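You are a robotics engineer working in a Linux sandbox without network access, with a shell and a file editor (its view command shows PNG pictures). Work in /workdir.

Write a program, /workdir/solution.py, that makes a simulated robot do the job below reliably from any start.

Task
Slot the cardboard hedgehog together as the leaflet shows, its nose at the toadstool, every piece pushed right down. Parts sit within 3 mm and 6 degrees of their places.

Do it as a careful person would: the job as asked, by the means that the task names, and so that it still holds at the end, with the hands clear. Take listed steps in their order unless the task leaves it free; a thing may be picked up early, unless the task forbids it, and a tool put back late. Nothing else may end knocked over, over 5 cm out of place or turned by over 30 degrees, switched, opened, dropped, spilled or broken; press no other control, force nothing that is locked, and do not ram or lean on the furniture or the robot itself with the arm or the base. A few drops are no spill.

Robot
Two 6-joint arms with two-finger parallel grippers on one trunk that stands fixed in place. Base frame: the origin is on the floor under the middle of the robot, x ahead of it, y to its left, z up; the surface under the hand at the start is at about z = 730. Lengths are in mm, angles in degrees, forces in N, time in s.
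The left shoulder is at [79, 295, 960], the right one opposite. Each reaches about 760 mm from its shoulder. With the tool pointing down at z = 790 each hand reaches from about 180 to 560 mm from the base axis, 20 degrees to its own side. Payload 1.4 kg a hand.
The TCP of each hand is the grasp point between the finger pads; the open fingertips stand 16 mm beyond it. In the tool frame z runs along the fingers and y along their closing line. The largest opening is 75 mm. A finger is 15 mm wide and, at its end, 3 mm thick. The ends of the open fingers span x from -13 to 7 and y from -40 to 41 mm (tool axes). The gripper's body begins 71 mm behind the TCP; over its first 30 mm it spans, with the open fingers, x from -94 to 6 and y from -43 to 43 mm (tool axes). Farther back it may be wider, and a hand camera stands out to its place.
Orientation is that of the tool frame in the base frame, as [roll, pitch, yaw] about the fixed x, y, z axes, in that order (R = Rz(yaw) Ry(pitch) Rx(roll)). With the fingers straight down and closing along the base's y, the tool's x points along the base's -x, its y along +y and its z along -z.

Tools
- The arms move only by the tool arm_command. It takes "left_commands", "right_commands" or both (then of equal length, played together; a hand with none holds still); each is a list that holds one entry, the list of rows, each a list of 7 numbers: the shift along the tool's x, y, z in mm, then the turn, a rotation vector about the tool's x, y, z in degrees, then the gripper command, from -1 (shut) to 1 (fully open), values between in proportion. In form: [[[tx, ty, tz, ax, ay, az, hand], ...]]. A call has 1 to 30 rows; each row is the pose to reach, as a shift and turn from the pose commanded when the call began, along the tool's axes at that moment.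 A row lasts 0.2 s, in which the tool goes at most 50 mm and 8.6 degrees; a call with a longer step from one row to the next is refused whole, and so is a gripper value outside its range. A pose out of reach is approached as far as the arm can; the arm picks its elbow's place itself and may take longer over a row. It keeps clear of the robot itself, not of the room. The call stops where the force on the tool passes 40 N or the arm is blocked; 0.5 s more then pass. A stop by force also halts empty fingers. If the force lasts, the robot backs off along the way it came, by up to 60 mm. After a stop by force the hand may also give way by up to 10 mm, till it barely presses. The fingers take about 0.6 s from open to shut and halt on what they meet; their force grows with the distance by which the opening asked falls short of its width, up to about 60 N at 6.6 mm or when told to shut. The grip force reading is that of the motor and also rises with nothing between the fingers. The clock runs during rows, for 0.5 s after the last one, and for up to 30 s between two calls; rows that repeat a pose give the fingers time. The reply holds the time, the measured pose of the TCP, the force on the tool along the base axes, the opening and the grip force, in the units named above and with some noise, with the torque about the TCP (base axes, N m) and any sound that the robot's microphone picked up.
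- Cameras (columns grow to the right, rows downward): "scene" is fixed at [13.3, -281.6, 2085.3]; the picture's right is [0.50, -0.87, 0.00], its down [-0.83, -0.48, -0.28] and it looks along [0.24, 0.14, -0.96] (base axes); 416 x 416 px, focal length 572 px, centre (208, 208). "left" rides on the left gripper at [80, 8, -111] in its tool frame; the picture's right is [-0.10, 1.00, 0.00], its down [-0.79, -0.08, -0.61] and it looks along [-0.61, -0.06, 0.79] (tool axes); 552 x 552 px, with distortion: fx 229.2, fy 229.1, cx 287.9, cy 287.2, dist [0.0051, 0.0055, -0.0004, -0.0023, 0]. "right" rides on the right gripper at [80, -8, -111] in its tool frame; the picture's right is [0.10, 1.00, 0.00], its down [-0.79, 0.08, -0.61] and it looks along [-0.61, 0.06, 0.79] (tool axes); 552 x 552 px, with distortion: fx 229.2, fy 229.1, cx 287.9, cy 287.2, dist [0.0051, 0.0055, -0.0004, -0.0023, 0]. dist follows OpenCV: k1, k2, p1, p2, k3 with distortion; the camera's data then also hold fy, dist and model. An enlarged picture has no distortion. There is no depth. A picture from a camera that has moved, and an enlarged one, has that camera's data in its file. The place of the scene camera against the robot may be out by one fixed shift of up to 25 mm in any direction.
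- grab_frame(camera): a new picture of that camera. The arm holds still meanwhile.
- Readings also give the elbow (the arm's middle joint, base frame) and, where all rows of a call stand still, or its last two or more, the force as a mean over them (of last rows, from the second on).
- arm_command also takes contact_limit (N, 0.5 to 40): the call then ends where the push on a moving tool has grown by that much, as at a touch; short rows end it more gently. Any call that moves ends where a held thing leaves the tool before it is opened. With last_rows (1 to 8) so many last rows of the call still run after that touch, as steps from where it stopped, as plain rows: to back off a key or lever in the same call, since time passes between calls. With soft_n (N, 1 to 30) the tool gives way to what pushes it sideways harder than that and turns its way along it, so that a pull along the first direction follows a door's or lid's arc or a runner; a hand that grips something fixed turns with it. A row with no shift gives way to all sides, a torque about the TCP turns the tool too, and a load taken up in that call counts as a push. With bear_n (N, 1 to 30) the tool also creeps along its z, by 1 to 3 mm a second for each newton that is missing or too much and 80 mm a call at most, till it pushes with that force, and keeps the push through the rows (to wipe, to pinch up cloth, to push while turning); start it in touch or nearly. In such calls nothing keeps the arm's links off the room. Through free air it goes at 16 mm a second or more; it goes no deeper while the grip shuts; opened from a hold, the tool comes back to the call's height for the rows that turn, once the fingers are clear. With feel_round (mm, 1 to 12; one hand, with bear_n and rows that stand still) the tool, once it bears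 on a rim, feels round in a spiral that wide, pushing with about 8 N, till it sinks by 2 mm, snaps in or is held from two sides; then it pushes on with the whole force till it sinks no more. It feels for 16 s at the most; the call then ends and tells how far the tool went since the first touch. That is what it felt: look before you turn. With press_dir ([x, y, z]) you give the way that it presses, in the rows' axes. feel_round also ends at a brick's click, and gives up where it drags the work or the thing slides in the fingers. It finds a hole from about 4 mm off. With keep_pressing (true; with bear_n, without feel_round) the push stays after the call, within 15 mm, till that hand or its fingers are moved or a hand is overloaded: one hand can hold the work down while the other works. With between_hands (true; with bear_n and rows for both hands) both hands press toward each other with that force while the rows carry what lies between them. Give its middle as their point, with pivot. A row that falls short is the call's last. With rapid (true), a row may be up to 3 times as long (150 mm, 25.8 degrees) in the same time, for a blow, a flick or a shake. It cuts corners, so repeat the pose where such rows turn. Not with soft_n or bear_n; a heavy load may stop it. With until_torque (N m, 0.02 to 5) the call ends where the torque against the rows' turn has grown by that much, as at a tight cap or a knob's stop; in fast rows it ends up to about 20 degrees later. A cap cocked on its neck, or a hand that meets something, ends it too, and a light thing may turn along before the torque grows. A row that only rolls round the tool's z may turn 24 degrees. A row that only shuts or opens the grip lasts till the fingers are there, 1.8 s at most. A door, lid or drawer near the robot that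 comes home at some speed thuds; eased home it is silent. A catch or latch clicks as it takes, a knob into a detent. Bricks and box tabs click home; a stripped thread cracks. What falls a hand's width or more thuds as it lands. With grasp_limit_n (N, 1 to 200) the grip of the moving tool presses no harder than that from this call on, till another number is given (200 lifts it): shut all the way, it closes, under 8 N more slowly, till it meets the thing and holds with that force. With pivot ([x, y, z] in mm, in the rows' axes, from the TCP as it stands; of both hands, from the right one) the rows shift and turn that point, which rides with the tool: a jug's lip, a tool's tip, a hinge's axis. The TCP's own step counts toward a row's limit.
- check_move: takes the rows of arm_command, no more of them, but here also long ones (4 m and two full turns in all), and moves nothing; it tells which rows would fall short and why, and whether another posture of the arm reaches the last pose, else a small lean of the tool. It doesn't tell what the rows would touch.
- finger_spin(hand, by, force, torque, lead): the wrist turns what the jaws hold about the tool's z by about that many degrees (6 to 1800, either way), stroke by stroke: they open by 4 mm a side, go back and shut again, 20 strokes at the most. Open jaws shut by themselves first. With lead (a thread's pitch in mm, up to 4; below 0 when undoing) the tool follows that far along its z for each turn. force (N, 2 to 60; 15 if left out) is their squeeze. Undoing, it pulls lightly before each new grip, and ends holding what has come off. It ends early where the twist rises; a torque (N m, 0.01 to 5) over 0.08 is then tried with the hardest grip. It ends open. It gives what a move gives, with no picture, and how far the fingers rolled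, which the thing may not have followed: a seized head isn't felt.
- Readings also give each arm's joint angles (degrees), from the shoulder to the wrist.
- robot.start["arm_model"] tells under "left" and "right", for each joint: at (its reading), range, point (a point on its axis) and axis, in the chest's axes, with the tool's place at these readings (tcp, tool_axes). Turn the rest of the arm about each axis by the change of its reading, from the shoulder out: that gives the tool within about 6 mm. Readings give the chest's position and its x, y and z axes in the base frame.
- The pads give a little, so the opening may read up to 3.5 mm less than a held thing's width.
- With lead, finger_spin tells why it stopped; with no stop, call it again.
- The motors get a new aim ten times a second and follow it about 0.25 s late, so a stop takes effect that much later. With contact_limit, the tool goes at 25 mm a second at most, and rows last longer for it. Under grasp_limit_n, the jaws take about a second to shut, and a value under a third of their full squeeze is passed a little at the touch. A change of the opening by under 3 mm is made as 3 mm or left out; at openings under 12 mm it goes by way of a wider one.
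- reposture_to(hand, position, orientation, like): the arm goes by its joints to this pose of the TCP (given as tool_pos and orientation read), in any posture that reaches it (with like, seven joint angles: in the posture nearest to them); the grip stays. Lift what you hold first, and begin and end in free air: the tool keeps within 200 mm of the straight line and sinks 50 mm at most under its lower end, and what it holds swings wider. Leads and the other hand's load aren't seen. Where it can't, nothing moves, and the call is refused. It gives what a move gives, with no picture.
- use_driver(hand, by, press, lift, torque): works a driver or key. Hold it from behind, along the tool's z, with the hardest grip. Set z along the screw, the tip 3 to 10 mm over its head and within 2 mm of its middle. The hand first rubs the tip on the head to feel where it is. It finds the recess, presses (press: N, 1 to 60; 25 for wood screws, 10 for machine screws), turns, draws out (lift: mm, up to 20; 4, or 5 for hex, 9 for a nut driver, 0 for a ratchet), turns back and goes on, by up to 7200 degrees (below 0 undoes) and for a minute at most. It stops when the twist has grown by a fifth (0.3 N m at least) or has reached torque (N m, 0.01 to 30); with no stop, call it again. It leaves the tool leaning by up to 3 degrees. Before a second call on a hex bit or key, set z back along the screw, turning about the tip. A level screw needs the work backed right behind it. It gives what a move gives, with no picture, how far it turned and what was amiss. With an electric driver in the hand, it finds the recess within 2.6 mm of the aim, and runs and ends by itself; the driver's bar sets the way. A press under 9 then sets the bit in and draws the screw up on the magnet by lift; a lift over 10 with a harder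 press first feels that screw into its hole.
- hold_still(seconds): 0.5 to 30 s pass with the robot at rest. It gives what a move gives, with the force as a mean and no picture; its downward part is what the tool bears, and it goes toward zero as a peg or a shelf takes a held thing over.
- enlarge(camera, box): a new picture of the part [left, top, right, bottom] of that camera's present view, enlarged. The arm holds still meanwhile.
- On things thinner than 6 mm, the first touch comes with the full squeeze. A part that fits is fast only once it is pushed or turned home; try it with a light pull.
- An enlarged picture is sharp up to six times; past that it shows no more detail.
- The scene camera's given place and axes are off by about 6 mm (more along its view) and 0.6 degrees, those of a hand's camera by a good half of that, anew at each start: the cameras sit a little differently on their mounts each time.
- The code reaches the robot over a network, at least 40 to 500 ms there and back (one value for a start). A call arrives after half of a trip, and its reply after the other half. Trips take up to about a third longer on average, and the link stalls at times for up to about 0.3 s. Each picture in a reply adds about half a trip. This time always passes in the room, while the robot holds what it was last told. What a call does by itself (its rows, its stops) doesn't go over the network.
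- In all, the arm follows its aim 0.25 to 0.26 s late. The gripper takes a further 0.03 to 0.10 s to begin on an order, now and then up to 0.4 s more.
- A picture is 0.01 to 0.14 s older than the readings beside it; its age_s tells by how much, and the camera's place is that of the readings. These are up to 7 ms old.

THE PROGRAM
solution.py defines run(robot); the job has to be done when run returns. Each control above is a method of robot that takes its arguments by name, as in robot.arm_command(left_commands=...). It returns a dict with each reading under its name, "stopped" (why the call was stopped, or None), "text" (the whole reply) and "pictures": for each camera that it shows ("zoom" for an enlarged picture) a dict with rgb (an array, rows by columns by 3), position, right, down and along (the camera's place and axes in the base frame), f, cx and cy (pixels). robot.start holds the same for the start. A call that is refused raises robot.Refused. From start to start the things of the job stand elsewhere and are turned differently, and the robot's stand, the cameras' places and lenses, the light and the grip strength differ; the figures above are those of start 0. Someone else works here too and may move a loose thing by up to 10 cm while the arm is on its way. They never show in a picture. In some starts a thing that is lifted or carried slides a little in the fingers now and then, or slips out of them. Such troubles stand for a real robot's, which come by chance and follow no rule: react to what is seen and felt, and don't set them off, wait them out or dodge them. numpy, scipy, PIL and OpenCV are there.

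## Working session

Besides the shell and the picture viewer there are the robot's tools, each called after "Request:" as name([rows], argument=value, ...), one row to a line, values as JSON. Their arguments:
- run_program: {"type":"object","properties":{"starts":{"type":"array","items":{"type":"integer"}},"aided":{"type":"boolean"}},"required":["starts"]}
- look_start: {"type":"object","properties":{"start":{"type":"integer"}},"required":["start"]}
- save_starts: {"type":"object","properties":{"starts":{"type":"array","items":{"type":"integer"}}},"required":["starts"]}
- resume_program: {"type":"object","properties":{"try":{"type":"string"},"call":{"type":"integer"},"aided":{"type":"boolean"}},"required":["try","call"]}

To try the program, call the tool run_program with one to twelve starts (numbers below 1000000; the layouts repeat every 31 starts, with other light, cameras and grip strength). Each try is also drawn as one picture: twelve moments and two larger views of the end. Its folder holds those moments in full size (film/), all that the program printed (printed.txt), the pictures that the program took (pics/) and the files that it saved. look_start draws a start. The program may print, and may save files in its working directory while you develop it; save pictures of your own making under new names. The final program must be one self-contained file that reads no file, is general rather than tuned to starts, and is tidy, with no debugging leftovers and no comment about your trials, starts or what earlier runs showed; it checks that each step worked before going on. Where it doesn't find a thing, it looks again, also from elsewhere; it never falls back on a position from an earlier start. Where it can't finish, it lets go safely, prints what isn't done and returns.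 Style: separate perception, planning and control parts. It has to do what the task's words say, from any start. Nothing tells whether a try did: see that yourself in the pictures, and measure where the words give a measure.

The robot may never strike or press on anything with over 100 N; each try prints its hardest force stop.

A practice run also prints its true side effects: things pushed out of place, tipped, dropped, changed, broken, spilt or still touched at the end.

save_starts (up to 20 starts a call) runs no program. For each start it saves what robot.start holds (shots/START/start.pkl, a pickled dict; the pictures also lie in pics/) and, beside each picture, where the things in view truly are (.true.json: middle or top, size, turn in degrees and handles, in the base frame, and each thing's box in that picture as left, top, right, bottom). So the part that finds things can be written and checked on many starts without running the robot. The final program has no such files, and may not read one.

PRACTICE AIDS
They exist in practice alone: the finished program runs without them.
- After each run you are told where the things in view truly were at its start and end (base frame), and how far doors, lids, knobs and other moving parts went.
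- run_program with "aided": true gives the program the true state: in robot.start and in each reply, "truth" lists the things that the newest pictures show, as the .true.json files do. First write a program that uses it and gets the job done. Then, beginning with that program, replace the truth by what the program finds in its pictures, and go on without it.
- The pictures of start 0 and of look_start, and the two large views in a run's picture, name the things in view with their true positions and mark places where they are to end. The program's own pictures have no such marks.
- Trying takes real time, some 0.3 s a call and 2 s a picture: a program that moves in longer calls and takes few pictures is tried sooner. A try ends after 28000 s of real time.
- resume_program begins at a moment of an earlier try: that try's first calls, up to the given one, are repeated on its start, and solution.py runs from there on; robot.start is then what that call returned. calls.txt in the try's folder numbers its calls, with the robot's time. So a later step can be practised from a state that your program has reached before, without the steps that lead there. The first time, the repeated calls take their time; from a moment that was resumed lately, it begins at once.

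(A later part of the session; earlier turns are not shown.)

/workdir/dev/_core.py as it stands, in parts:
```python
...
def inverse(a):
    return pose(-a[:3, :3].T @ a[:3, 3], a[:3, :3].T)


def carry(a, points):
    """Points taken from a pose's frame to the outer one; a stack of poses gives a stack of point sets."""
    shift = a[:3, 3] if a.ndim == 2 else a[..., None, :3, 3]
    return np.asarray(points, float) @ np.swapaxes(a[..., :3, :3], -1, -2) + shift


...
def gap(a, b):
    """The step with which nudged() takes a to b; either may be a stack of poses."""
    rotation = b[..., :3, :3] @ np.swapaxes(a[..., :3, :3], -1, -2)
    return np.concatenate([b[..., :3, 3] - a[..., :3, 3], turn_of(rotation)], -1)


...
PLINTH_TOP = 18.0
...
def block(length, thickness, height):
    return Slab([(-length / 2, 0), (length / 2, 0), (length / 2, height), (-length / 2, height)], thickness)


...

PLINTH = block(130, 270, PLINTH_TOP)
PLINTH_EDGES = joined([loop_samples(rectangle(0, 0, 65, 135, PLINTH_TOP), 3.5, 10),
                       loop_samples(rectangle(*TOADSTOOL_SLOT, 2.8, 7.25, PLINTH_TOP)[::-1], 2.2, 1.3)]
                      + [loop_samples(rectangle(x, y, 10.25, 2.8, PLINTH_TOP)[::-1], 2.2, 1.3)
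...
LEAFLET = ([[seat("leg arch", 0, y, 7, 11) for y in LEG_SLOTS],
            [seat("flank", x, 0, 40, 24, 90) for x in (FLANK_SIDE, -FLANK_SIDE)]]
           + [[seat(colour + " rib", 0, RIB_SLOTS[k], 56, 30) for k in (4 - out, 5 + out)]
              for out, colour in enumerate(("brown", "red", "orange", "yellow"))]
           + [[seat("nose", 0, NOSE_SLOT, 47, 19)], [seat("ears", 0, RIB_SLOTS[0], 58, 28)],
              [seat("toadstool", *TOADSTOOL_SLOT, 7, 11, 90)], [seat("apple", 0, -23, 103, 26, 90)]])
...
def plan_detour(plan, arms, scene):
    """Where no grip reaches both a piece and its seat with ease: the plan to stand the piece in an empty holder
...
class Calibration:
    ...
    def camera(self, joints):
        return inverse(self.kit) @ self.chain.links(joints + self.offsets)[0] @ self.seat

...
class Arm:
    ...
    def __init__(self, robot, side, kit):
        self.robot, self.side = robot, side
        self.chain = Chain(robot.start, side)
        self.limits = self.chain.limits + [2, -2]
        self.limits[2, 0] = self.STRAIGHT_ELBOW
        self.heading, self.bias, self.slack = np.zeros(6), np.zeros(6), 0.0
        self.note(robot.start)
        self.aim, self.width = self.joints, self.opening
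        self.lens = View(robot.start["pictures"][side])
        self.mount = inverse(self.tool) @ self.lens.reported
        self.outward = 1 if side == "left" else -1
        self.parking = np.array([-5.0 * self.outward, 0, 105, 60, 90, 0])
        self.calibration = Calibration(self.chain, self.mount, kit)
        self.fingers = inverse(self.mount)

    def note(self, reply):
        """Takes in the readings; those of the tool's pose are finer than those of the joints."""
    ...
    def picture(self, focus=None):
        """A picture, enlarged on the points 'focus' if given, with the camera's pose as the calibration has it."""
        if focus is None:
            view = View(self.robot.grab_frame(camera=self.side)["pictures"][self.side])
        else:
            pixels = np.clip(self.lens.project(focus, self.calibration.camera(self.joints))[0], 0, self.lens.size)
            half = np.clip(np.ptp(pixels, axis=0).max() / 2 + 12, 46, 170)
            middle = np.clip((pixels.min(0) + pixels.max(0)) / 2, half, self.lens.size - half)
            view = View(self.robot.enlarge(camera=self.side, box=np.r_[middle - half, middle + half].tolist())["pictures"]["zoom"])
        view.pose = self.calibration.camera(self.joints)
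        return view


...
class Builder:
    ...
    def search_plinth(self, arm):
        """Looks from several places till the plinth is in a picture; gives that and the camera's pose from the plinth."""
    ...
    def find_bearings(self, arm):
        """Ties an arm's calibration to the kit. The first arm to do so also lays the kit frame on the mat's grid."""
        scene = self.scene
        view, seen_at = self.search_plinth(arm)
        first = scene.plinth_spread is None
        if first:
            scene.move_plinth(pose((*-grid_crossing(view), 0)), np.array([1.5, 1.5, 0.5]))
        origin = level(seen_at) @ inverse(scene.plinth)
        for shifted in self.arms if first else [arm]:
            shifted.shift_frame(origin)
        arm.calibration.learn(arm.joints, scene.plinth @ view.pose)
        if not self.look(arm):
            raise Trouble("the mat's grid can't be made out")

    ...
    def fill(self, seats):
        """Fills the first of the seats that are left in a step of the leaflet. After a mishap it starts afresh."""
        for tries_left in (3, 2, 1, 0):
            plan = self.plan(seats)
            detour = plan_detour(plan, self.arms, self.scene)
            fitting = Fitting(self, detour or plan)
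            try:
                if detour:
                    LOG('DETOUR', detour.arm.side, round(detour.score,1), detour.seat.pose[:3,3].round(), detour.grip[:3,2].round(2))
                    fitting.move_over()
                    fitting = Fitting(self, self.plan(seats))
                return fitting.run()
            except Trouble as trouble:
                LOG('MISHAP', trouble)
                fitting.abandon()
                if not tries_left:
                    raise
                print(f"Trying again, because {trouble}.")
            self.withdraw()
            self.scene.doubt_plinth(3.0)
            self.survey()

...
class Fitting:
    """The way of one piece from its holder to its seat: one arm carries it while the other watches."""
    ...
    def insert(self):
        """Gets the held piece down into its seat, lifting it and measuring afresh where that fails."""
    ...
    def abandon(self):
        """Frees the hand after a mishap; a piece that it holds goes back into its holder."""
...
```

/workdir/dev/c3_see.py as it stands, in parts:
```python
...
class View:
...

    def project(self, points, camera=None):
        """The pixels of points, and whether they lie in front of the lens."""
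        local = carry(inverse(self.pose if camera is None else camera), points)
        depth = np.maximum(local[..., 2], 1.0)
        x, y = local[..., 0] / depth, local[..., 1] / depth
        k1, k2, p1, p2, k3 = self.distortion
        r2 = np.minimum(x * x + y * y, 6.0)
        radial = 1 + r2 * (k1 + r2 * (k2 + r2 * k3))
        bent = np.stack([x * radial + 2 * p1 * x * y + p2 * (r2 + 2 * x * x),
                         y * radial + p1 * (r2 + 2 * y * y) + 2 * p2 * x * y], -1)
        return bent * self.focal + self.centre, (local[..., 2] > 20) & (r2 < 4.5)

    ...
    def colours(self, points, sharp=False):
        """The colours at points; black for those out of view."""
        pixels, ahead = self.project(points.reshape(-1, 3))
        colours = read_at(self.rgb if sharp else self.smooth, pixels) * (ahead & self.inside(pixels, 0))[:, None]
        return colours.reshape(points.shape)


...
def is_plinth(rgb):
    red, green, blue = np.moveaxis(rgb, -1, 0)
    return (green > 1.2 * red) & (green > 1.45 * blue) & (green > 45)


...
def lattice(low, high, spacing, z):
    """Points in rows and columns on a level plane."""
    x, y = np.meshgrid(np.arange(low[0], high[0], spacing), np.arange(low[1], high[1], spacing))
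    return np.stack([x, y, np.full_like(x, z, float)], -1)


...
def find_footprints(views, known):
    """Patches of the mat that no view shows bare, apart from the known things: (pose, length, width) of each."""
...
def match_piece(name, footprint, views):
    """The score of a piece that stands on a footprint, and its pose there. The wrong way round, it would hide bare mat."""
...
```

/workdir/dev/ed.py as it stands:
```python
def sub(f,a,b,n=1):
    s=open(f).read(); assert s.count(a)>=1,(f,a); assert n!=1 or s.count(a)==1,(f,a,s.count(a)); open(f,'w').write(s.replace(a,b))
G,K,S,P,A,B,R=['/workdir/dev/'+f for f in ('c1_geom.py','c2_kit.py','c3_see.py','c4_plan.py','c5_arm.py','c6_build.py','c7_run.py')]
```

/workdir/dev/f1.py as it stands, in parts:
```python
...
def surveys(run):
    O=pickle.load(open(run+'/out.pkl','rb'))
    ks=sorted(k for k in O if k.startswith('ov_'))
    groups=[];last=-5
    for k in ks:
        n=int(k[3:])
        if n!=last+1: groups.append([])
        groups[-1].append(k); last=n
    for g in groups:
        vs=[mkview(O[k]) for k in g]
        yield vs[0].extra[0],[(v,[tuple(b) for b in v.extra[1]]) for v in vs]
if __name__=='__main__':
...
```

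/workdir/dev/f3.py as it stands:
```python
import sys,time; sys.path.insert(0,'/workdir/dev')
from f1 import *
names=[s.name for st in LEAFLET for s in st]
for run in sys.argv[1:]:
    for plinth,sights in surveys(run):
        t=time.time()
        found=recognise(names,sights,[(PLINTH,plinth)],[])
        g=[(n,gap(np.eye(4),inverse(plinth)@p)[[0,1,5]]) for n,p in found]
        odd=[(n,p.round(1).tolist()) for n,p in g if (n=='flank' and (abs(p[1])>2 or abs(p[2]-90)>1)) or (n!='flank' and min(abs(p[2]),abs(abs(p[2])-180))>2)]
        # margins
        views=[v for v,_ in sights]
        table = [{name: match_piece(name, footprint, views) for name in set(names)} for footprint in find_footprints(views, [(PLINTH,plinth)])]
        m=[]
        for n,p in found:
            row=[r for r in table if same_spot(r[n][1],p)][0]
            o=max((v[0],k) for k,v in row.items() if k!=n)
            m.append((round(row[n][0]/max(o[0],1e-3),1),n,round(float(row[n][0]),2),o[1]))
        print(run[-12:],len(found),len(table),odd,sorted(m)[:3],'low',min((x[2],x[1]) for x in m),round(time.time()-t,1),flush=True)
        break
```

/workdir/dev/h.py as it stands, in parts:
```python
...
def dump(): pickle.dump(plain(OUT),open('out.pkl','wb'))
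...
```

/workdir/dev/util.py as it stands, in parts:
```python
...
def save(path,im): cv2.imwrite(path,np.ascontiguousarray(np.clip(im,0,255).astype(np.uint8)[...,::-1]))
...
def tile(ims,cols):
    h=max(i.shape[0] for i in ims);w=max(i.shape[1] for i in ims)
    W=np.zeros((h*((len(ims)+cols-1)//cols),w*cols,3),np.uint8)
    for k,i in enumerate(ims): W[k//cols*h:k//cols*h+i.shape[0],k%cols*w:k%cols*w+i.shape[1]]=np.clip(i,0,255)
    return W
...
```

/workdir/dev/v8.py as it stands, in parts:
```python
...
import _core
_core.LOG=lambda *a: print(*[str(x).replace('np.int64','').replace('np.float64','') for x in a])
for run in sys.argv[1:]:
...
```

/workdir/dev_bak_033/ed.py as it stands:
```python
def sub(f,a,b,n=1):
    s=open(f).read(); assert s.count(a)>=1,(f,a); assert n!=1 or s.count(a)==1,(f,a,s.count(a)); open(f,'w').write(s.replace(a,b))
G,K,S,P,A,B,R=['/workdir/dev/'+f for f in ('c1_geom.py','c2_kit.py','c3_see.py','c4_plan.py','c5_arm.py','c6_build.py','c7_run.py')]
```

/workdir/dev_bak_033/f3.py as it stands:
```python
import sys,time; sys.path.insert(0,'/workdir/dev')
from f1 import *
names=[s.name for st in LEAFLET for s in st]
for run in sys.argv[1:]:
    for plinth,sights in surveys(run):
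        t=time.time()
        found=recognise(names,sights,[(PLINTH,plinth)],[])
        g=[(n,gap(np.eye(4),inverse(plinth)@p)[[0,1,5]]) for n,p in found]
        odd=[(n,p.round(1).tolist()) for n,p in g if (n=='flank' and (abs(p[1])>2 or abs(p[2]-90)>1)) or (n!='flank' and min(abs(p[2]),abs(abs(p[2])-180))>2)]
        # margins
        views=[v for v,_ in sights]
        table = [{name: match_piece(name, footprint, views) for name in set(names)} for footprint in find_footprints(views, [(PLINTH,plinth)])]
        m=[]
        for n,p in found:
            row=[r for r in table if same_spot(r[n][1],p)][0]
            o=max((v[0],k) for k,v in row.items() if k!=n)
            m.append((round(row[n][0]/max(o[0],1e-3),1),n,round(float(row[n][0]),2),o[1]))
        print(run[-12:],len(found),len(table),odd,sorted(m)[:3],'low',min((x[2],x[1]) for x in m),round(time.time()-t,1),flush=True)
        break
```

```bash
cd /workdir && grep "^survey\|UNSOUND" runs/034_start408/log.txt | cut -c1-700; python3 dev/an.py 034 | cut -c1-400; cat > dev/f7.py <<'E'
import sys,time; sys.path.insert(0,'/workdir/dev')
from f1 import *
names=[s.name for st in LEAFLET for s in st]
run=sys.argv[1]
for plinth,sights in surveys(run):
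    print(len(sights))
    views=[v for v,_ in sights][:10]
    for fp in find_footprints(views, [(PLINTH,plinth)]):
        sc={n:round(float(match_piece(n,fp,views)[0]),2) for n in set(names)}
        print(gap(np.eye(4),inverse(plinth)@fp[0])[[0,1,5]].round(),round(fp[1]),round(fp[2]),sorted(sc.items(),key=lambda x:-x[1])[:3])
    save('pics/m.png',tile([255*(v.rgb/255)**.6 for v in views[5:9]],2))
    break
E
python3 dev/f7.py runs/034_start408
```

```text
survey 10 10 [('leg arch', [26, -310, 0]), ('flank', [-180, 0, 90]), ('flank', [-125, 0, 90]), ('brown rib', [-139, 175, -180]), ('orange rib', [26, 175, -180]), ('yellow rib', [26, 220, 180]), ('red rib', [-139, 265, 180]), ('ears', [25, 265, 179]), ('nose', [-140, 310, 180]), ('leg arch', [26, 310, -180])]
survey 20 10 [('leg arch', [26, -310, 180]), ('flank', [-180, 0, 90]), ('flank', [-125, 0, 90]), ('brown rib', [-139, 175, -180]), ('orange rib', [26, 176, -180]), ('yellow rib', [26, 220, 0]), ('red rib', [-139, 265, 0]), ('ears', [25, 265, 180]), ('toadstool', [-139, 311, -179]), ('leg arch', [26, 310, 180])]
survey 30 12 [('leg arch', [26, -310, 180]), ('orange rib', [25, -220, 180]), ('nose', [26, -175, -179]), ('flank', [-125, 0, 90]), ('flank', [-180, 0, 90]), ('brown rib', [-139, 175, -180]), ('orange rib', [26, 176, -180]), ('yellow rib', [26, 220, 180]), ('red rib', [-139, 265, 0]), ('ears', [25, 265, 179]), ('leg arch', [26, 310, 180]), ('toadstool', [-139, 310, -179])]
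405 unsound 1 detours 0: RETRY (nose right)
406 unsound 0 detours 1: 
407 unsound 0 detours 3: grip ears left [ 3.6  0.1 -3.3 -0.2 -5.   0.3] [0.85 0.38]
408 unsound 0 detours 0: took brown rib right [-0.4  0.3 -3.2  0.2 -0.  -0.1]
409 unsound 0 detours 3: take toadstool left [ 0.4  1.2 -0.1  1.1  0.  -1. ] [0.44]
411 unsound 1 detours 1: RETRY (nose right)
413 unsound 2 detours 1: 
414 unsound 0 detours 0: 
416 unsound 1 detours 0: RETRY (leg arch left); RETRY (nose right)
421 unsound 9 detours 0: grip apple right [-3.7 -0.1  1.4  0.4 -0.8  0. ] [0.76 0.69]; RETRY (apple right)
424 unsound 10 detours 1: take flank left [-1.5 -0.4  0.9 -0.3  0.7  0.1] [0.43]; grip flank left [ 0.4  0.7  0.2  0.3 -0.6  0.2] [0.58 0.06]; grip flank left [ 0.5  0.6  0.2  0.4 -0.6  0.2] [0.56 0.12]; REPOST (flank left); take toadstool left [ 0.8  0.6 -0.   0.4  0.  -0. ] [0.39]
432 unsound 0 detours 1: 
sits 181 [1.3 0.9 1.2 1.2 0.9 0.5 1.  1. ] [0.32 0.27]
took [[0.5, 0.3, 0.7, 0.1, 0.1, 0.1], [1.9, 0.9, 2.2, 0.4, 0.5, 0.4], [2.0, 1.2, 3.2, 0.6, 0.5, 0.5]]
60
[  26. -309.    6.] 93 39 [('leg arch', 0.48), ('ears', 0.06), ('orange rib', 0.03)]
[-180.    4.   90.] 247 21 [('flank', 0.35), ('apple', 0.0), ('leg arch', 0.0)]
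[-123.    4.   90.] 249 27 [('flank', 0.62), ('apple', 0.0), ('leg arch', 0.0)]
[-140.  175.  180.] 140 23 [('brown rib', 0.66), ('red rib', 0.08), ('orange rib', 0.03)]
[ 27. 176. 180.] 120 24 [('orange rib', 0.63), ('leg arch', 0.3), ('brown rib', 0.29)]
[ 26. 220. 180.] 101 24 [('yellow rib', 0.59), ('leg arch', 0.45), ('orange rib', 0.04)]
[-140.  265.  180.] 126 23 [('red rib', 0.68), ('brown rib', 0.26), ('orange rib', 0.09)]
[ 26. 266. 180.] 61 24 [('ears', 0.49), ('leg arch', 0.34), ('toadstool', 0.25)]
[-140.  310.  180.] 22 22 [('nose', 0.34), ('toadstool', 0.29), ('apple', 0.04)]
[ 27. 310. 180.] 93 22 [('leg arch', 0.6), ('ears', 0.09), ('orange rib', 0.05)]
```

View /workdir/pics/m.png

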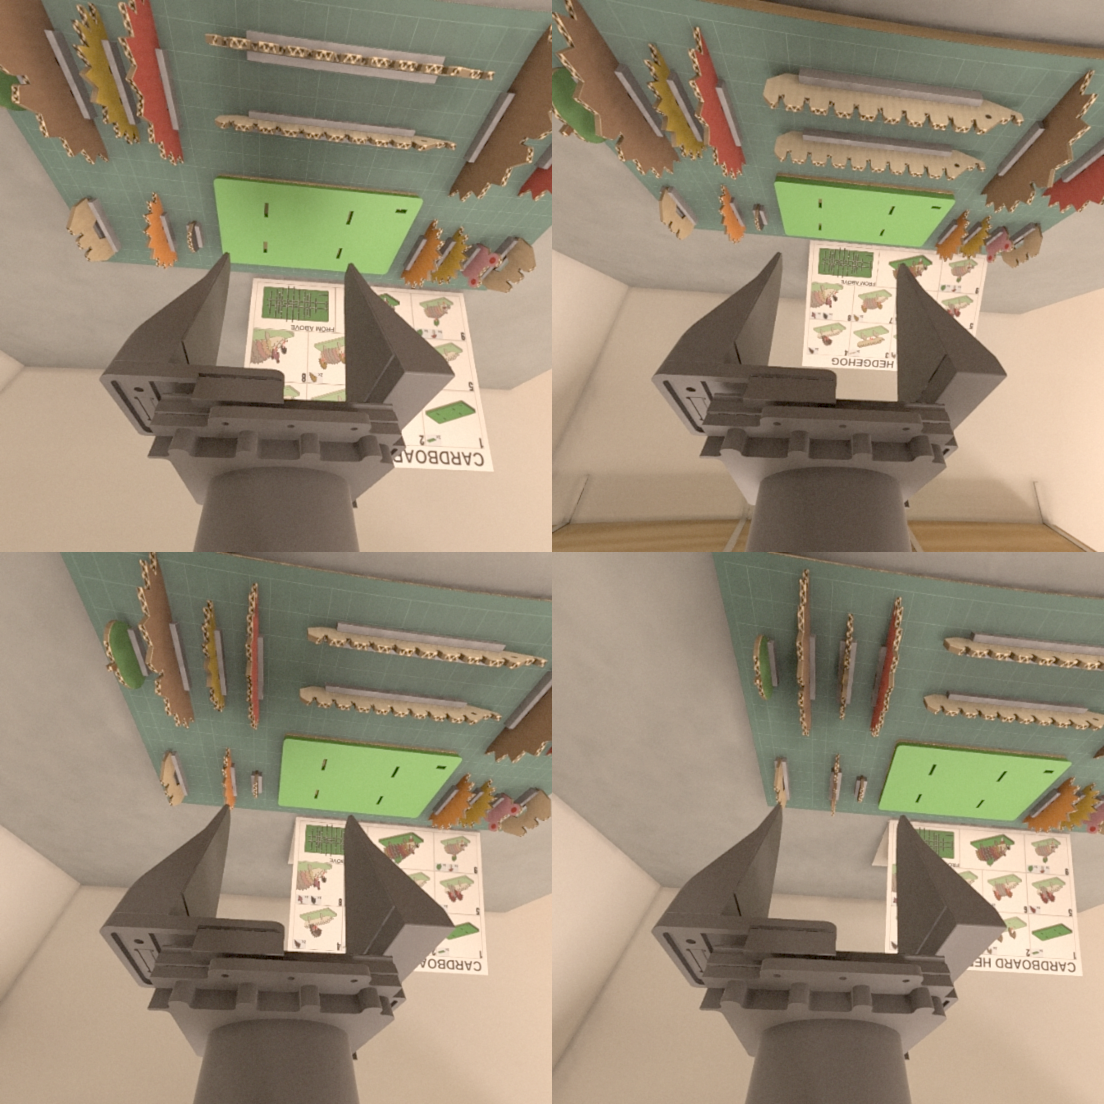

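```bash
cd /workdir && sed -n 150,200p dev/c3_see.py; cat > dev/w1.py <<'E'
import sys,time; sys.path.insert(0,'/workdir/dev')
from f1 import *
from PIL import Image
R={}
seen=set()
for run in sorted(glob.glob('runs/03[2-9]_*'))[::-1]:
    if run.split('start')[1] in seen: continue
    seen.add(run.split('start')[1])
    for plinth,sights in surveys(run):
        for side,part in (('left',sights[:5]),('right',sights[5:10])):
            im=np.array(Image.open(f'{run}/pics/000_{side}.png').convert('RGB')).astype(float)
            grip=np.median(im[400:460,200:380].reshape(-1,3),0)
            pl=[];mt=[];ma=[]
            for v,_ in part:
                c=v.colours(carry(plinth,lattice((-50,-110),(50,110),5,18).reshape(-1,3))); pl.append(c[c.any(-1)])
                P=np.r_[lattice((-95,-140),(-75,140),3,0).reshape(-1,3),lattice((-60,140),(60,160),3,0).reshape(-1,3),lattice((-60,-160),(60,-140),3,0).reshape(-1,3)]
                c=v.colours(carry(plinth,P)); mt.append(c[c.any(-1)])
            pl=np.median(np.concatenate(pl),0); mt=np.median(np.concatenate(mt),0)
            R[run[-12:],side]=grip,pl,mt
        break
pickle.dump(R,open('/tmp/R.pkl','wb'))
f=lambda c:f'{c[1]:4.0f} {c[0]/c[1]:.2f} {c[2]/c[1]:.2f}'
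for k,(g,p,m) in sorted(R.items(),key=lambda e:e[1][2][0]/e[1][2][1]): print(k[0],k[1][0],'|',f(g),'|',f(p),'|',f(m))
E
python3 dev/w1.py
```

```text
def level(place):
    """The pose on the mat that is nearest to a pose."""
    return slid(np.eye(4), [*place[:2, 3], np.degrees(np.arctan2(place[1, 0], place[0, 0]))])


def lattice(low, high, spacing, z):
    """Points in rows and columns on a level plane."""
    x, y = np.meshgrid(np.arange(low[0], high[0], spacing), np.arange(low[1], high[1], spacing))
    return np.stack([x, y, np.full_like(x, z, float)], -1)


def patches(mask, points):
    """For each connected patch of a mask over a lattice: the pose of its long axis, its length and its width."""
    count, labels = cv2.connectedComponents(mask.astype(np.uint8))
    for label in range(1, count):
        middle, sides, angle = cv2.minAreaRect(points[labels == label, :2].astype(np.float32))
        yield pose((*middle, 0), (0, 0, angle if sides[0] > sides[1] else angle + 90)), max(sides), min(sides)


def spot_plinth(view, near):
    """The rough pose at which the plinth covers most green and least mat, turned as little as may be from 'near'."""
    points = lattice(near[:2, 3] - 400, near[:2, 3] + 400, 4, PLINTH_TOP)
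    colours = view.colours(points)
    evidence = is_plinth(colours).astype(np.float32) - is_mat(colours)
    offsets, found = lattice((-152, -152), (153, 153), 4, 0), []
    for yaw in range(-90, 90, 4):
        rotation = turn((0, 0, yaw)) @ near[:3, :3]
        footprint = (np.abs(offsets @ rotation) <= PLINTH.high).all(-1).astype(np.float32)
        score = cv2.filter2D(evidence, -1, footprint / footprint.sum(), borderType=cv2.BORDER_CONSTANT)
        score -= np.linalg.norm(points - near[:3, 3], axis=-1) / 5000 + abs(yaw) / 3000
        found.append((score.max(), pose(points.reshape(-1, 3)[score.argmax()] * (1, 1, 0), rotation)))
    return max(found, key=lambda entry: entry[0])[1]


def grid_crossing(view):
    """The crossing of the mat's lines that lies nearest to the origin."""
    points = lattice((-160, -200), (100, 200), 0.5, 0)
    colours = view.colours(points, sharp=True)
    bright = np.log(colours.sum(-1) + 30).astype(np.float32)
    on_mat = cv2.erode(is_mat(view.colours(points)).astype(np.uint8), np.ones((15, 15)))
    lines = (bright - cv2.GaussianBlur(bright, (0, 0), 5)) * on_mat
    phases = [lines.sum(axis).reshape(-1, 2 * MESH).sum(0).argmax() / 2 for axis in (0, 1)]
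    return (np.array(phases) + MESH / 2) % MESH - MESH / 2


def agreement(directions, fitting):
    """The share of edge samples that fit, in the direction where it is worse. A few samples count for little."""
    along_x = np.abs(directions[:, 0]) > 0.5
    return min((fitting[part].sum() + 6) / (part.sum() + 6) for part in (along_x, ~along_x))

033_start193 r |   40 0.95 0.93 |  193 0.57 0.49 |  103 0.69 0.87
032_start110 r |   34 0.94 0.88 |  157 0.56 0.48 |   84 0.71 0.86
034_start413 r |   38 0.97 0.97 |  162 0.56 0.50 |   83 0.71 0.91
033_start102 l |   35 1.00 0.94 |  169 0.56 0.48 |   91 0.72 0.87
032_start200 r |   35 1.00 0.97 |  164 0.57 0.53 |   86 0.72 0.94
034_start424 r |   30 1.00 0.90 |  141 0.57 0.49 |   73 0.72 0.89
033_start306 r |   39 1.00 0.92 |  169 0.57 0.50 |   87 0.72 0.89
/033_start93 r |   28 1.00 0.93 |  155 0.57 0.52 |   84 0.72 0.92
034_start409 r |   39 1.03 0.92 |  196 0.59 0.51 |  107 0.73 0.88
033_start306 l |   41 1.00 0.93 |  181 0.57 0.48 |   99 0.73 0.86
034_start432 l |   35 1.03 0.91 |  175 0.57 0.48 |   93 0.73 0.86
034_start424 l |   39 1.00 0.90 |  186 0.57 0.48 |  101 0.73 0.87
032_start113 r |   33 1.03 0.91 |  142 0.58 0.48 |   71 0.73 0.87
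034_start414 l |   47 1.00 0.91 |  197 0.59 0.48 |  106 0.74 0.83
034_start416 r |   38 1.03 0.95 |  160 0.59 0.49 |   85 0.74 0.88
/033_start93 l |   33 1.00 1.00 |  174 0.58 0.52 |   91 0.74 0.90
032_start205 l |   32 1.06 0.88 |  152 0.58 0.47 |   81 0.74 0.86
033_start302 l |   32 1.03 0.91 |  166 0.59 0.48 |   91 0.74 0.84
032_start208 l |   41 1.00 0.93 |  157 0.57 0.47 |   85 0.74 0.84
032_start208 r |   41 1.02 0.95 |  160 0.57 0.48 |   90 0.74 0.86
034_start414 r |   45 1.02 0.89 |  212 0.60 0.49 |  117 0.74 0.85
034_start413 l |   38 1.05 0.95 |  168 0.58 0.49 |   89 0.74 0.89
032_start113 l |   46 1.04 0.96 |  153 0.58 0.48 |   79 0.74 0.86
032_start205 r |   47 1.02 0.91 |  174 0.58 0.48 |   95 0.74 0.86
034_start407 r |   44 1.01 0.91 |  182 0.60 0.48 |   99 0.74 0.82
033_start305 l |   38 1.03 0.89 |  184 0.58 0.47 |  100 0.75 0.84
032_start200 l |   37 1.03 1.00 |  168 0.58 0.51 |   89 0.75 0.91
032_start218 l |   45 1.04 0.93 |  174 0.59 0.48 |   94 0.75 0.87
033_start123 l |   45 1.04 0.93 |  168 0.59 0.48 |   92 0.75 0.86
033_start105 r |   30 1.07 0.90 |  161 0.59 0.49 |   85 0.75 0.88
033_start303 l |   32 1.06 0.88 |  167 0.60 0.48 |   90 0.76 0.84
034_start411 r |   40 1.05 0.85 |  183 0.60 0.47 |   98 0.76 0.83
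034_start421 l |   25 1.08 0.84 |  165 0.60 0.47 |   89 0.76 0.83
032_start202 l |   40 1.02 0.93 |  164 0.59 0.47 |   86 0.76 0.82
033_start307 l |   32 1.06 0.88 |  166 0.59 0.47 |   90 0.76 0.84
033_start105 l |   27 1.07 0.93 |  172 0.58 0.51 |   97 0.76 0.88
032_start201 r |   29 1.07 0.90 |  166 0.59 0.48 |   90 0.76 0.86
033_start301 r |   28 1.07 0.89 |  174 0.60 0.50 |   95 0.76 0.89
033_start301 l |   33 1.06 0.94 |  170 0.59 0.48 |   92 0.76 0.85
034_start411 l |   29 1.07 0.90 |  150 0.59 0.46 |   81 0.76 0.83
033_start305 r |   31 1.10 0.87 |  178 0.61 0.49 |   94 0.76 0.86
032_start202 r |   34 1.06 0.91 |  159 0.61 0.48 |   85 0.76 0.86
032_start218 r |   47 1.04 0.94 |  193 0.62 0.50 |  100 0.76 0.88
033_start123 r |   43 1.07 0.88 |  158 0.60 0.46 |   81 0.76 0.83
034_start408 l |   43 1.07 0.84 |  155 0.60 0.44 |   81 0.76 0.81
032_start110 l |   44 1.05 0.89 |  187 0.59 0.45 |   98 0.76 0.82
033_start303 r |   44 1.05 0.93 |  176 0.61 0.49 |   95 0.76 0.86
033_start307 r |   44 1.07 0.86 |  186 0.61 0.47 |   98 0.77 0.84
034_start416 l |   33 1.06 0.91 |  156 0.60 0.47 |   84 0.77 0.84
034_start407 l |   37 1.08 0.86 |  187 0.62 0.46 |  103 0.77 0.82
034_start432 r |   50 1.08 0.90 |  193 0.61 0.47 |  103 0.77 0.83
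034_start406 l |   39 1.08 0.85 |  190 0.62 0.47 |  104 0.77 0.83
033_start304 l |   39 1.05 0.92 |  166 0.60 0.45 |   89 0.78 0.82
033_start302 r |   34 1.09 0.85 |  160 0.62 0.46 |   85 0.78 0.82
033_start304 r |   34 1.12 0.85 |  172 0.62 0.46 |   92 0.78 0.81
034_start421 r |   26 1.12 0.81 |  171 0.62 0.45 |   92 0.79 0.81
034_start409 l |   49 1.06 0.94 |  203 0.62 0.49 |  111 0.79 0.84
033_start193 l |   30 1.13 0.83 |  157 0.62 0.43 |   86 0.79 0.77
033_start102 r |   29 1.14 0.90 |  164 0.63 0.47 |   86 0.79 0.83
034_start406 r |   47 1.11 0.89 |  189 0.64 0.48 |  101 0.80 0.85
032_start201 l |   37 1.08 0.92 |  170 0.63 0.47 |   90 0.81 0.82
034_start405 r |   38 1.16 0.84 |  191 0.67 0.48 |  107 0.81 0.83
034_start405 l |   31 1.23 0.81 |  184 0.67 0.46 |   98 0.83 0.80
034_start408 r |   35 1.31 0.77 |  167 0.71 0.43 |   83 0.90 0.77
```

```bash
cd /workdir/dev && python3 - <<'E'
from ed import *
sub(K,'''PLINTH = block(130, 270, PLINTH_TOP)
''','''PLINTH = block(130, 270, PLINTH_TOP)
PLINTH_COLOUR = (102, 172, 82)
''')
sub(S,'''    def project(self, points, camera=None):''','''    def tint(self, gains):
        self.rgb, self.smooth = self.rgb * gains, self.smooth * gains

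    def project(self, points, camera=None):''')
sub(S,'''def grid_crossing(view):''','''def white_balance(view):
    """The gains that undo a camera's colour cast, from a view whose pose is given from the bare plinth."""
    colours = view.colours(lattice((-50, -110), (50, 110), 5, PLINTH_TOP))
    return np.float32(PLINTH_COLOUR / np.median(colours[is_plinth(colours)], axis=0))


def grid_crossing(view):''')
sub(A,'''        self.fingers = inverse(self.mount)
''','''        self.fingers = inverse(self.mount)
        self.gains = 1
''')
sub(A,'''        view.pose = self.calibration.camera(self.joints)
        return view''','''        view.pose = self.calibration.camera(self.joints)
        view.tint(self.gains)
        return view''')
sub(B,'''        view, seen_at = self.search_plinth(arm)
''','''        view, seen_at = self.search_plinth(arm)
        arm.gains = white_balance(view)
        view.tint(arm.gains)
''')
sub(B,'''            plan = self.plan(seats)
            detour = plan_detour(plan, self.arms, self.scene)
            fitting = Fitting(self, detour or plan)
            try:
                if detour:
''','''            fitting = None
            try:
                plan = self.plan(seats)
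                detour = plan_detour(plan, self.arms, self.scene)
                fitting = Fitting(self, detour or plan)
                if detour:
''')
sub(B,'''                fitting.abandon()
                if not''','''                if fitting:
                    fitting.abandon()
                if not''')
E
cd /workdir; python3 - <<'E'
s=open('dev/f1.py').read()
s=s.replace('''        yield vs[0].extra[0]''','''        if run<'runs/035':
            for k in range(0,len(vs),5):
                v=vs[k//5%2*5]; p=v.pose; v.pose=inverse(v.extra[0])@p; g=white_balance(v) if k<10 else G[k//5%2]; v.pose=p
                if k==0: G=[]
                G.append(g)
            for k,v in enumerate(vs): v.tint(G[k//5%2])
        yield vs[0].extra[0]''')
open('dev/f1.py','w').write(s)
s=open('dev/f3.py').read().replace("        t=time.time()","        t=time.time(); sights=sights[:10]")
open('dev/f3.py','w').write(s)
E
(python3 dev/f3.py runs/034_* runs/033_start30* > /tmp/a.txt &  python3 dev/f3.py runs/032_* runs/033_start[19]* > /tmp/b.txt; wait); cat /tmp/a.txt /tmp/b.txt | sed 's/np.float64//g;s/np.float32//g' | cut -c1-200
```

```text
034_start405 16 16 [] [((1.0), 'toadstool', 0.34, 'nose'), ((1.7), 'orange rib', 0.66, 'yellow rib'), ((1.7), 'yellow rib', 0.74, 'leg arch')] low (0.34, 'toadstool') 10.2
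034_start406 16 16 [] [((1.3), 'toadstool', 0.44, 'nose'), ((1.4), 'yellow rib', 0.73, 'leg arch'), ((1.7), 'orange rib', 0.64, 'leg arch')] low (0.41, 'flank') 8.4
034_start407 16 16 [] [((0.9), 'toadstool', 0.28, 'nose'), ((1.3), 'yellow rib', 0.68, 'leg arch'), ((1.5), 'yellow rib', 0.76, 'leg arch')] low (0.28, 'toadstool') 8.7
034_start408 16 16 [] [((0.8), 'toadstool', 0.29, 'nose'), ((1.4), 'yellow rib', 0.69, 'leg arch'), ((1.7), 'yellow rib', 0.78, 'leg arch')] low (0.29, 'toadstool') 7.5
034_start409 16 16 [] [((1.0), 'toadstool', 0.35, 'nose'), ((1.6), 'yellow rib', 0.73, 'leg arch'), ((2.0), 'orange rib', 0.72, 'yellow rib')] low (0.35, 'toadstool') 7.4
034_start411 16 16 [] [((0.9), 'toadstool', 0.36, 'nose'), ((1.6), 'yellow rib', 0.64, 'leg arch'), ((1.8), 'yellow rib', 0.79, 'leg arch')] low (0.36, 'toadstool') 8.9
034_start413 16 16 [] [((0.7), 'toadstool', 0.29, 'nose'), ((1.5), 'yellow rib', 0.66, 'leg arch'), ((1.9), 'yellow rib', 0.85, 'leg arch')] low (0.29, 'toadstool') 7.8
034_start414 16 16 [] [((0.9), 'toadstool', 0.3, 'nose'), ((1.5), 'yellow rib', 0.69, 'leg arch'), ((1.7), 'yellow rib', 0.78, 'leg arch')] low (0.3, 'toadstool') 9.5
034_start416 16 16 [] [((0.9), 'toadstool', 0.34, 'nose'), ((1.5), 'yellow rib', 0.7, 'leg arch'), ((1.8), 'yellow rib', 0.84, 'leg arch')] low (0.34, 'toadstool') 9.2
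034_start421 16 16 [] [((1.1), 'toadstool', 0.38, 'nose'), ((1.4), 'yellow rib', 0.65, 'leg arch'), ((1.8), 'yellow rib', 0.8, 'leg arch')] low (0.38, 'toadstool') 9.2
034_start424 16 16 [] [((0.8), 'toadstool', 0.32, 'nose'), ((1.5), 'yellow rib', 0.71, 'leg arch'), ((1.9), 'red rib', 0.83, 'brown rib')] low (0.32, 'toadstool') 7.7
034_start432 16 16 [] [((1.2), 'toadstool', 0.39, 'nose'), ((1.7), 'yellow rib', 0.75, 'leg arch'), ((2.0), 'yellow rib', 0.83, 'leg arch')] low (0.39, 'toadstool') 8.5
033_start301 16 16 [] [((1.1), 'toadstool', 0.38, 'nose'), ((1.7), 'yellow rib', 0.79, 'leg arch'), ((1.8), 'yellow rib', 0.72, 'leg arch')] low (0.38, 'toadstool') 10.0
033_start302 16 16 [] [((0.9), 'toadstool', 0.34, 'nose'), ((1.6), 'yellow rib', 0.73, 'leg arch'), ((2.1), 'yellow rib', 0.83, 'leg arch')] low (0.34, 'toadstool') 8.9
033_start303 16 16 [] [((1.0), 'toadstool', 0.4, 'nose'), ((1.5), 'orange rib', 0.6, 'leg arch'), ((1.5), 'yellow rib', 0.69, 'leg arch')] low (0.4, 'toadstool') 7.4
033_start304 16 16 [] [((1.1), 'toadstool', 0.37, 'nose'), ((1.6), 'yellow rib', 0.7, 'leg arch'), ((1.8), 'yellow rib', 0.82, 'leg arch')] low (0.37, 'toadstool') 8.3
033_start305 16 16 [] [((1.0), 'toadstool', 0.33, 'nose'), ((1.5), 'yellow rib', 0.71, 'leg arch'), ((1.8), 'orange rib', 0.73, 'leg arch')] low (0.33, 'toadstool') 7.4
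033_start306 16 16 [] [((1.1), 'toadstool', 0.36, 'nose'), ((1.7), 'yellow rib', 0.73, 'leg arch'), ((1.9), 'yellow rib', 0.83, 'leg arch')] low (0.36, 'toadstool') 6.8
033_start307 16 16 [] [((0.9), 'toadstool', 0.33, 'nose'), ((1.4), 'yellow rib', 0.62, 'leg arch'), ((1.6), 'red rib', 0.67, 'brown rib')] low (0.33, 'toadstool') 6.6
032_start105 16 16 [] [((1.2), 'toadstool', 0.38, 'nose'), ((1.6), 'yellow rib', 0.71, 'leg arch'), ((1.6), 'yellow rib', 0.78, 'leg arch')] low (0.38, 'toadstool') 11.1
032_start110 16 16 [] [((0.8), 'toadstool', 0.29, 'nose'), ((1.6), 'yellow rib', 0.71, 'leg arch'), ((1.6), 'yellow rib', 0.8, 'leg arch')] low (0.29, 'toadstool') 10.2
032_start113 16 16 [] [((1.1), 'toadstool', 0.3, 'nose'), ((1.4), 'yellow rib', 0.64, 'leg arch'), ((1.6), 'yellow rib', 0.72, 'leg arch')] low (0.3, 'toadstool') 8.5
032_start123 16 16 [] [((1.2), 'toadstool', 0.44, 'nose'), ((1.8), 'yellow rib', 0.73, 'leg arch'), ((1.8), 'yellow rib', 0.79, 'leg arch')] low (0.44, 'toadstool') 8.0
032_start193 16 16 [] [((0.8), 'toadstool', 0.25, 'nose'), ((1.6), 'yellow rib', 0.77, 'leg arch'), ((1.8), 'yellow rib', 0.68, 'leg arch')] low (0.25, 'toadstool') 7.1
032_start200 16 16 [] [((0.7), 'toadstool', 0.26, 'nose'), ((1.3), 'yellow rib', 0.62, 'leg arch'), ((1.5), 'orange rib', 0.61, 'leg arch')] low (0.26, 'toadstool') 6.5
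032_start201 16 16 [] [((1.0), 'toadstool', 0.34, 'nose'), ((1.3), 'yellow rib', 0.68, 'leg arch'), ((1.5), 'yellow rib', 0.79, 'leg arch')] low (0.34, 'toadstool') 8.7
032_start202 16 16 [] [((0.9), 'toadstool', 0.29, 'nose'), ((1.5), 'yellow rib', 0.71, 'leg arch'), ((1.7), 'yellow rib', 0.77, 'leg arch')] low (0.29, 'toadstool') 8.5
032_start205 16 16 [] [((0.8), 'toadstool', 0.31, 'nose'), ((1.3), 'yellow rib', 0.6, 'leg arch'), ((1.4), 'orange rib', 0.51, 'leg arch')] low (0.31, 'toadstool') 7.9
032_start208 16 16 [] [((1.0), 'toadstool', 0.33, 'nose'), ((1.6), 'yellow rib', 0.72, 'leg arch'), ((2.0), 'red rib', 0.71, 'brown rib')] low (0.33, 'toadstool') 8.3
032_start218 16 16 [] [((0.8), 'toadstool', 0.29, 'nose'), ((1.4), 'yellow rib', 0.72, 'leg arch'), ((1.6), 'orange rib', 0.68, 'leg arch')] low (0.29, 'toadstool') 7.6
/032_start93 16 16 [] [((1.2), 'toadstool', 0.32, 'nose'), ((1.7), 'yellow rib', 0.71, 'leg arch'), ((1.9), 'yellow rib', 0.79, 'leg arch')] low (0.32, 'toadstool') 8.8
033_start102 16 16 [] [((1.1), 'toadstool', 0.39, 'nose'), ((1.4), 'yellow rib', 0.67, 'leg arch'), ((1.7), 'yellow rib', 0.82, 'leg arch')] low (0.39, 'toadstool') 7.4
033_start105 16 16 [] [((1.1), 'toadstool', 0.36, 'nose'), ((1.4), 'yellow rib', 0.74, 'leg arch'), ((1.6), 'yellow rib', 0.72, 'leg arch')] low (0.36, 'toadstool') 8.0
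033_start123 16 16 [] [((1.5), 'toadstool', 0.45, 'nose'), ((1.5), 'yellow rib', 0.77, 'leg arch'), ((1.9), 'orange rib', 0.67, 'leg arch')] low (0.45, 'toadstool') 10.8
033_start193 16 16 [] [((1.0), 'toadstool', 0.32, 'nose'), ((1.7), 'yellow rib', 0.79, 'leg arch'), ((1.8), 'yellow rib', 0.69, 'leg arch')] low (0.32, 'toadstool') 7.6
/033_start93 16 16 [] [((1.1), 'toadstool', 0.31, 'nose'), ((1.8), 'yellow rib', 0.74, 'leg arch'), ((1.8), 'yellow rib', 0.81, 'leg arch')] low (0.31, 'toadstool') 8.4
```

```bash
cd /workdir; for s in 421 424; do echo $s; grep -n -B1 "UNSOUND" runs/034_start$s/log.txt | grep -v "^--" | cut -c1-170 | head -30; done
```

```text
421
762-   again [((0), (42), (1.0), (0.32)), ((2), (42), (1.0), (0.33))]
763:right look UNSOUND 8.3
770-   again [((0), (41), (1.0), (0.23)), ((2), (57), (1.0), (0.72))]
771:right look UNSOUND 8.3
786-   again [((0), (29), (1.0), (0.69)), ((1), (23), (1.0), (0.62))]
787:right look UNSOUND 8.3
794-   again [((0), (36), (1.0), (0.21)), ((4), (50), (1.0), (0.61))]
795:right look UNSOUND 8.3
800-   again [((0), (36), (1.0), (0.19)), ((2), (56), (1.0), (0.74))]
801:right look UNSOUND 8.3
816-   again [((0), (30), (1.0), (0.63)), ((0), (29), (0.86), (0.62))]
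817:right look UNSOUND 8.3
824-   again [((0), (36), (1.0), (0.28)), ((2), (53), (1.0), (0.65))]
825:right look UNSOUND 8.3
830-   again [((0), (39), (1.0), (0.29)), ((1), (53), (1.0), (0.68))]
831:right look UNSOUND 8.3
876-   again [((0), (34), (1.0), (0.56)), ((1), (31), (0.64), (0.59))]
877:right look UNSOUND 3.4
424
150-   again [((56), (122), (1.0), (0.26)), ((57), (35), (1.0), (0.06)), ((55), (117), (1.0), (0.26))]
151:left look UNSOUND 6.5
157-   again [((0), (51), (1.0), (0.3)), ((0), (8), (1.0), (0.18)), ((0), (51), (1.0), (0.3))]
158:left look UNSOUND 3.1
184-   again [((57), (59), (1.0), (0.28)), ((57), (58), (1.0), (0.26)), ((56), (59), (1.0), (0.28))]
185:left look UNSOUND 3.3
192-   again [((89), (98), (1.0), (0.32)), ((89), (99), (1.0), (0.32)), ((88), (99), (1.0), (0.3))]
193:left look UNSOUND 3.1
213-   again [((131), (168), (1.0), (0.31)), ((131), (174), (1.0), (0.33)), ((131), (174), (1.0), (0.33))]
214:left look UNSOUND 4.8
217-   again [((131), (173), (1.0), (0.34)), ((131), (177), (1.0), (0.34)), ((131), (180), (1.0), (0.35))]
218:left look UNSOUND 4.8
226-   again [((131), (171), (1.0), (0.34)), ((131), (178), (1.0), (0.36)), ((131), (177), (1.0), (0.36))]
227:left look UNSOUND 4.8
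234-   again [((132), (162), (1.0), (0.31)), ((132), (163), (1.0), (0.31)), ((131), (164), (1.0), (0.3))]
235:left look UNSOUND 4.7
247-   again [((137), (146), (1.0), (0.29)), ((137), (145), (1.0), (0.29)), ((137), (146), (1.0), (0.29))]
248:left look UNSOUND 4.5
255-   again [((128), (187), (1.0), (0.34)), ((128), (189), (1.0), (0.35)), ((128), (188), (1.0), (0.34))]
256:left look UNSOUND 4.8
```

```bash
cd /workdir; cat dev/bad.py; sed -n 752,835p runs/034_start421/log.txt | grep -v "  J " | cut -c1-170; sed -n 140,262p runs/034_start424/log.txt | grep "left look\|=====\|SITS\|measure" | cut -c1-150
```

```text
import sys; sys.path.insert(0,'/workdir/dev')
from util import *
def overlay(v,cam,plinth,blockers):
    im=(255*(v.rgb/255)**.7).astype(np.uint8).copy()
    P=carry(plinth,PLINTH_EDGES[0]); fr=unblocked(cam[:3,3],P,blockers,2.5)
    for q,f in zip(v.project(P,cam)[0],fr):
        if np.abs(q).max()<2000: cv2.circle(im,tuple(q.round().astype(int)),1,(255,0,255) if f else (0,0,255),-1)
    return im
if __name__=='__main__':
    ims=[]
    for run in sys.argv[1:]:
        out=pickle.load(open(run+'/out.pkl','rb'))
        for k in out:
            if k.startswith('bad'):
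                v=mkview(out[k]); guess,doubt,plinth,spread,bl=v.extra
                im=cv2.resize(overlay(v,guess,plinth,bl),(400,400),interpolation=cv2.INTER_AREA); cv2.putText(im,run[-7:]+' '+k,(5,15),0,.5,(255,255,255)); ims.append(im)
    save('pics/m.png',tile(ims[:12],4))
measure apple [ 0.5 -0.3  0.2  0.  -0.   0.1] [0.82] [([0.5, 3.3, 0.3], [0.21])]
right look [-0.  -0.5  0.2  0.1  0.  -0.1] doubt 3.8 0.7 62 269 0.97 0.46 [8.7 0.7 0.3]
right look [-0.   0.4 -0.  -0.1 -0.   0.1] doubt 3.2 0.7 60 232 1.0 0.4 [8.7 0.6 0.3]
took [-0.3 -0.1 -0.2  0.2  0.1  0.3] 4.5 [-0.2, -0.1, -0.6]
left look [-1.1 -0.4  0.1 -0.1 -0.1  0.1] doubt 3.0 0.7 55 152 1.0 0.9 [8.8 0.8 0.4]
   again [((0), (42), (1.0), (0.32)), ((2), (42), (1.0), (0.33))]
right look UNSOUND 8.3
  at [ 1.5 -1.  41.9  0.1 -0.1 -0. ] [7.5, -0.7, 1.3]
measure apple [-3.7 -0.1  1.4  0.4 -0.8  0. ] [0.76 0.69] []
  glided [ 0.  0. 30.] [-1.2 -0.  30.1  0.1 -0.   0.2] [-0.4, 0.0, -0.9]
  glided [ 0.  0. 30.] [-0.6 -0.7 30.2 -0.3 -0.  -0.1] [-0.4, 0.1, -0.3]
   again [((0), (41), (1.0), (0.23)), ((2), (57), (1.0), (0.72))]
right look UNSOUND 8.3
  at [-0.6 -0.7 30.2 -0.3 -0.  -0.1] [-0.4, 0.1, -0.3]
  glided [ 0.  0. 23.] [-0.9 -0.2 25.7  0.1  0.5  0.1] [1.4, 0.2, 0.7]
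  glided [ 0.  0. 16.] [ 0.7 -1.6 14.6 -0.3  0.2 -0.2] [-1.2, -0.3, -0.4]
  glided [0. 0. 9.] [-1.  -0.5 11.9 -0.   0.4 -0.2] [2.0, -0.6, 2.4]
  glided [0. 0. 2.] [-3.1 -0.3 11.5  0.5  1.   0.3] [1.3, -0.8, 3.7]
  steered [-1.8 -0.7 11.5 -0.2  0.4 -0.2] [-3.9, 0.4, 2.3]
  steered [-5.2 -0.1  9.6  0.2  1.3 -0.1] [-1.3, -0.3, 6.9]
   again [((0), (29), (1.0), (0.69)), ((1), (23), (1.0), (0.62))]
right look UNSOUND 8.3
  at [-5.2 -0.1  9.6  0.2  1.3 -0.1] [-1.3, -0.3, 6.9]
  steered [-4.7 -0.8  8.7 -0.2 -0.  -0.1] [-1.4, 0.3, -0.1]
RETRY
left look [-0.6 -0.1 -0.1 -0.  -0.1 -0. ] doubt 3.0 0.5 55 149 1.0 0.91 [8.8 0.8 0.4]
   again [((0), (36), (1.0), (0.21)), ((4), (50), (1.0), (0.61))]
right look UNSOUND 8.3
  at [-4.3 -1.1 34.6 -0.5 -0.1 -0.3] [-1.0, 0.2, -0.6]
measure apple [ 0.3 -0.1 -0.3 -0.1  0.2  0.1] [0.71 0.71] []
  glided [ 0.  0. 30.] [-0.6  0.7 30.2  0.1 -0.5  0.1] [0.1, 0.4, 0.4]
   again [((0), (36), (1.0), (0.19)), ((2), (56), (1.0), (0.74))]
right look UNSOUND 8.3
  at [-0.6  0.7 30.2  0.1 -0.5  0.1] [0.1, 0.4, 0.4]
  glided [ 0.  0. 23.] [-0.1 -1.4 20.8 -0.  -0.2  0.3] [5.2, -0.4, 0.7]
  glided [ 0.  0. 16.] [ 0.2 -0.6 14.3 -0.4 -0.2 -0.1] [-3.1, 0.1, 0.2]
  glided [0. 0. 9.] [-0.3 -0.2 12.   0.2  0.1 -0.1] [1.3, -0.5, 1.8]
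  glided [0. 0. 2.] [-3.4 -0.3 11.2  0.3  1.3  0.1] [-2.9, 0.1, 2.4]
  steered [-1.7 -0.4 11.2 -0.3  0.5 -0.1] [1.1, -0.4, 3.9]
  steered [-6.   0.2  9.3  0.   1.6 -0.3] [2.7, -0.9, 9.9]
   again [((0), (30), (1.0), (0.63)), ((0), (29), (0.86), (0.62))]
right look UNSOUND 8.3
  at [-6.   0.2  9.3  0.   1.6 -0.3] [2.7, -0.9, 9.9]
  steered [-6.6 -0.1 10.8 -0.2  1.2 -0.5] [-3.5, -2.0, 1.5]
RETRY
left look [-0.1  0.1  0.3 -0.   0.  -0. ] doubt 3.0 0.4 55 149 1.0 0.91 [8.9 0.8 0.4]
   again [((0), (36), (1.0), (0.28)), ((2), (53), (1.0), (0.65))]
right look UNSOUND 8.3
  at [-4.3  0.8 35.5 -0.5  1.  -0.8] [-5.9, 0.3, -1.6]
measure apple [-0.3 -0.1 -0.5 -0.  -0.3  0. ] [0.71 0.72] []
  glided [ 0.  0. 30.] [ 0.1 -0.2 28.3 -0.1 -0.2  0. ] [0.7, 0.6, 0.4]
   again [((0), (39), (1.0), (0.29)), ((1), (53), (1.0), (0.68))]
right look UNSOUND 8.3
  at [ 0.1 -0.2 28.3 -0.1 -0.2  0. ] [0.7, 0.6, 0.4]
  glided [ 0.  0. 23.] [ 0.6  0.  23.8 -0.   0.1  0.1] [0.9, 0.6, 1.0]
left look [ 0.2  0.1  0.2 -0.  -0.   0. ] doubt 3.0 0.6 119 245 1.0 0.52 [10.  -0.3 -0. ]
measure leg arch [-0.   0.3 -0.1  0.  -0.   0.1] [0.86 0.59] []
SITS leg arch [ 0.  -0.3 -0.1 -0.   0.   0.1] [0.86 0.59]
===== flank left 19.7 [-29.   0.  34.] [-0.77  0.   -0.64]
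left look UNSOUND 6.5
measure flank [-1.5 -0.4  0.9 -0.3  0.7  0.1] [0.43] []
left look [ 0.3 -0.8 -0.6  0.2  0.1 -0.2] doubt 7.1 1.9 0 60 1.0 0.36 [10.1  0.3 -0. ]
left look UNSOUND 3.1
left look [-1.  -0.2  0.4  0.1  0.1  0.2] doubt 5.8 0.1 56 85 1.0 0.42 [10.1  0.5  0. ]
measure flank [ 1.5  0.3 -1.   0.3 -0.6  0.1] [0.82 0.54] []
left look [ 0.1 -0.1 -0.1  0.   0.  -0.1] doubt 3.1 0.3 56 78 1.0 0.41 [10.1  0.5  0.1]
left look UNSOUND 3.3
left look UNSOUND 3.1
measure flank [-0.4  0.9  1.  -0.1  0.1  0. ] [0.75 0.42] []
SITS flank [-0.9 -0.4  1.  -0.1 -0.1  0. ] [0.75 0.42]
===== flank left 20.4 [20. -0. 29.] [-0.5   0.   -0.87]
left look [ 0.6  1.4 -0.2 -0.  -0.1  0. ] doubt 5.3 1.6 75 219 1.0 0.35 [ 9.9  0.5 -0. ]
measure flank [-0.8  1.2  0.3  1.1  0.3 -0.1] [0.61] [([0.5, 3.5, 0.2], [0.26])]
left look [-0.4 -0.6  0.1 -0.  -0.1 -0.1] doubt 3.4 0.8 65 185 1.0 0.38 [ 9.9  0.3 -0. ]
left look [ 0.5 -0.1  0.1  0.   0.1  0.1] doubt 3.1 0.5 70 189 0.86 0.37 [ 9.9  0.3 -0.1]
left look UNSOUND 4.8
measure flank [ 0.4  0.7  0.2  0.3 -0.6  0.2] [0.58 0.06] []
left look UNSOUND 4.8
measure flank [ 0.5  0.6  0.2  0.4 -0.6  0.2] [0.56 0.12] []
left look UNSOUND 4.8
measure flank [ 0.3  0.6  0.3  0.5 -0.4  0.1] [0.67 0.3 ] []
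left look UNSOUND 4.7
left look UNSOUND 4.5
left look UNSOUND 4.8
measure flank [ 0.1  0.6  0.2  0.7  0.1 -0. ] [0.55 0.39] []
SITS flank [-0.6  0.1  0.2 -0.1  0.7 -0. ] [0.55 0.39]
===== brown rib left 18.6 [ 9. -0. 55.] [-0.5   0.   -0.87]
```

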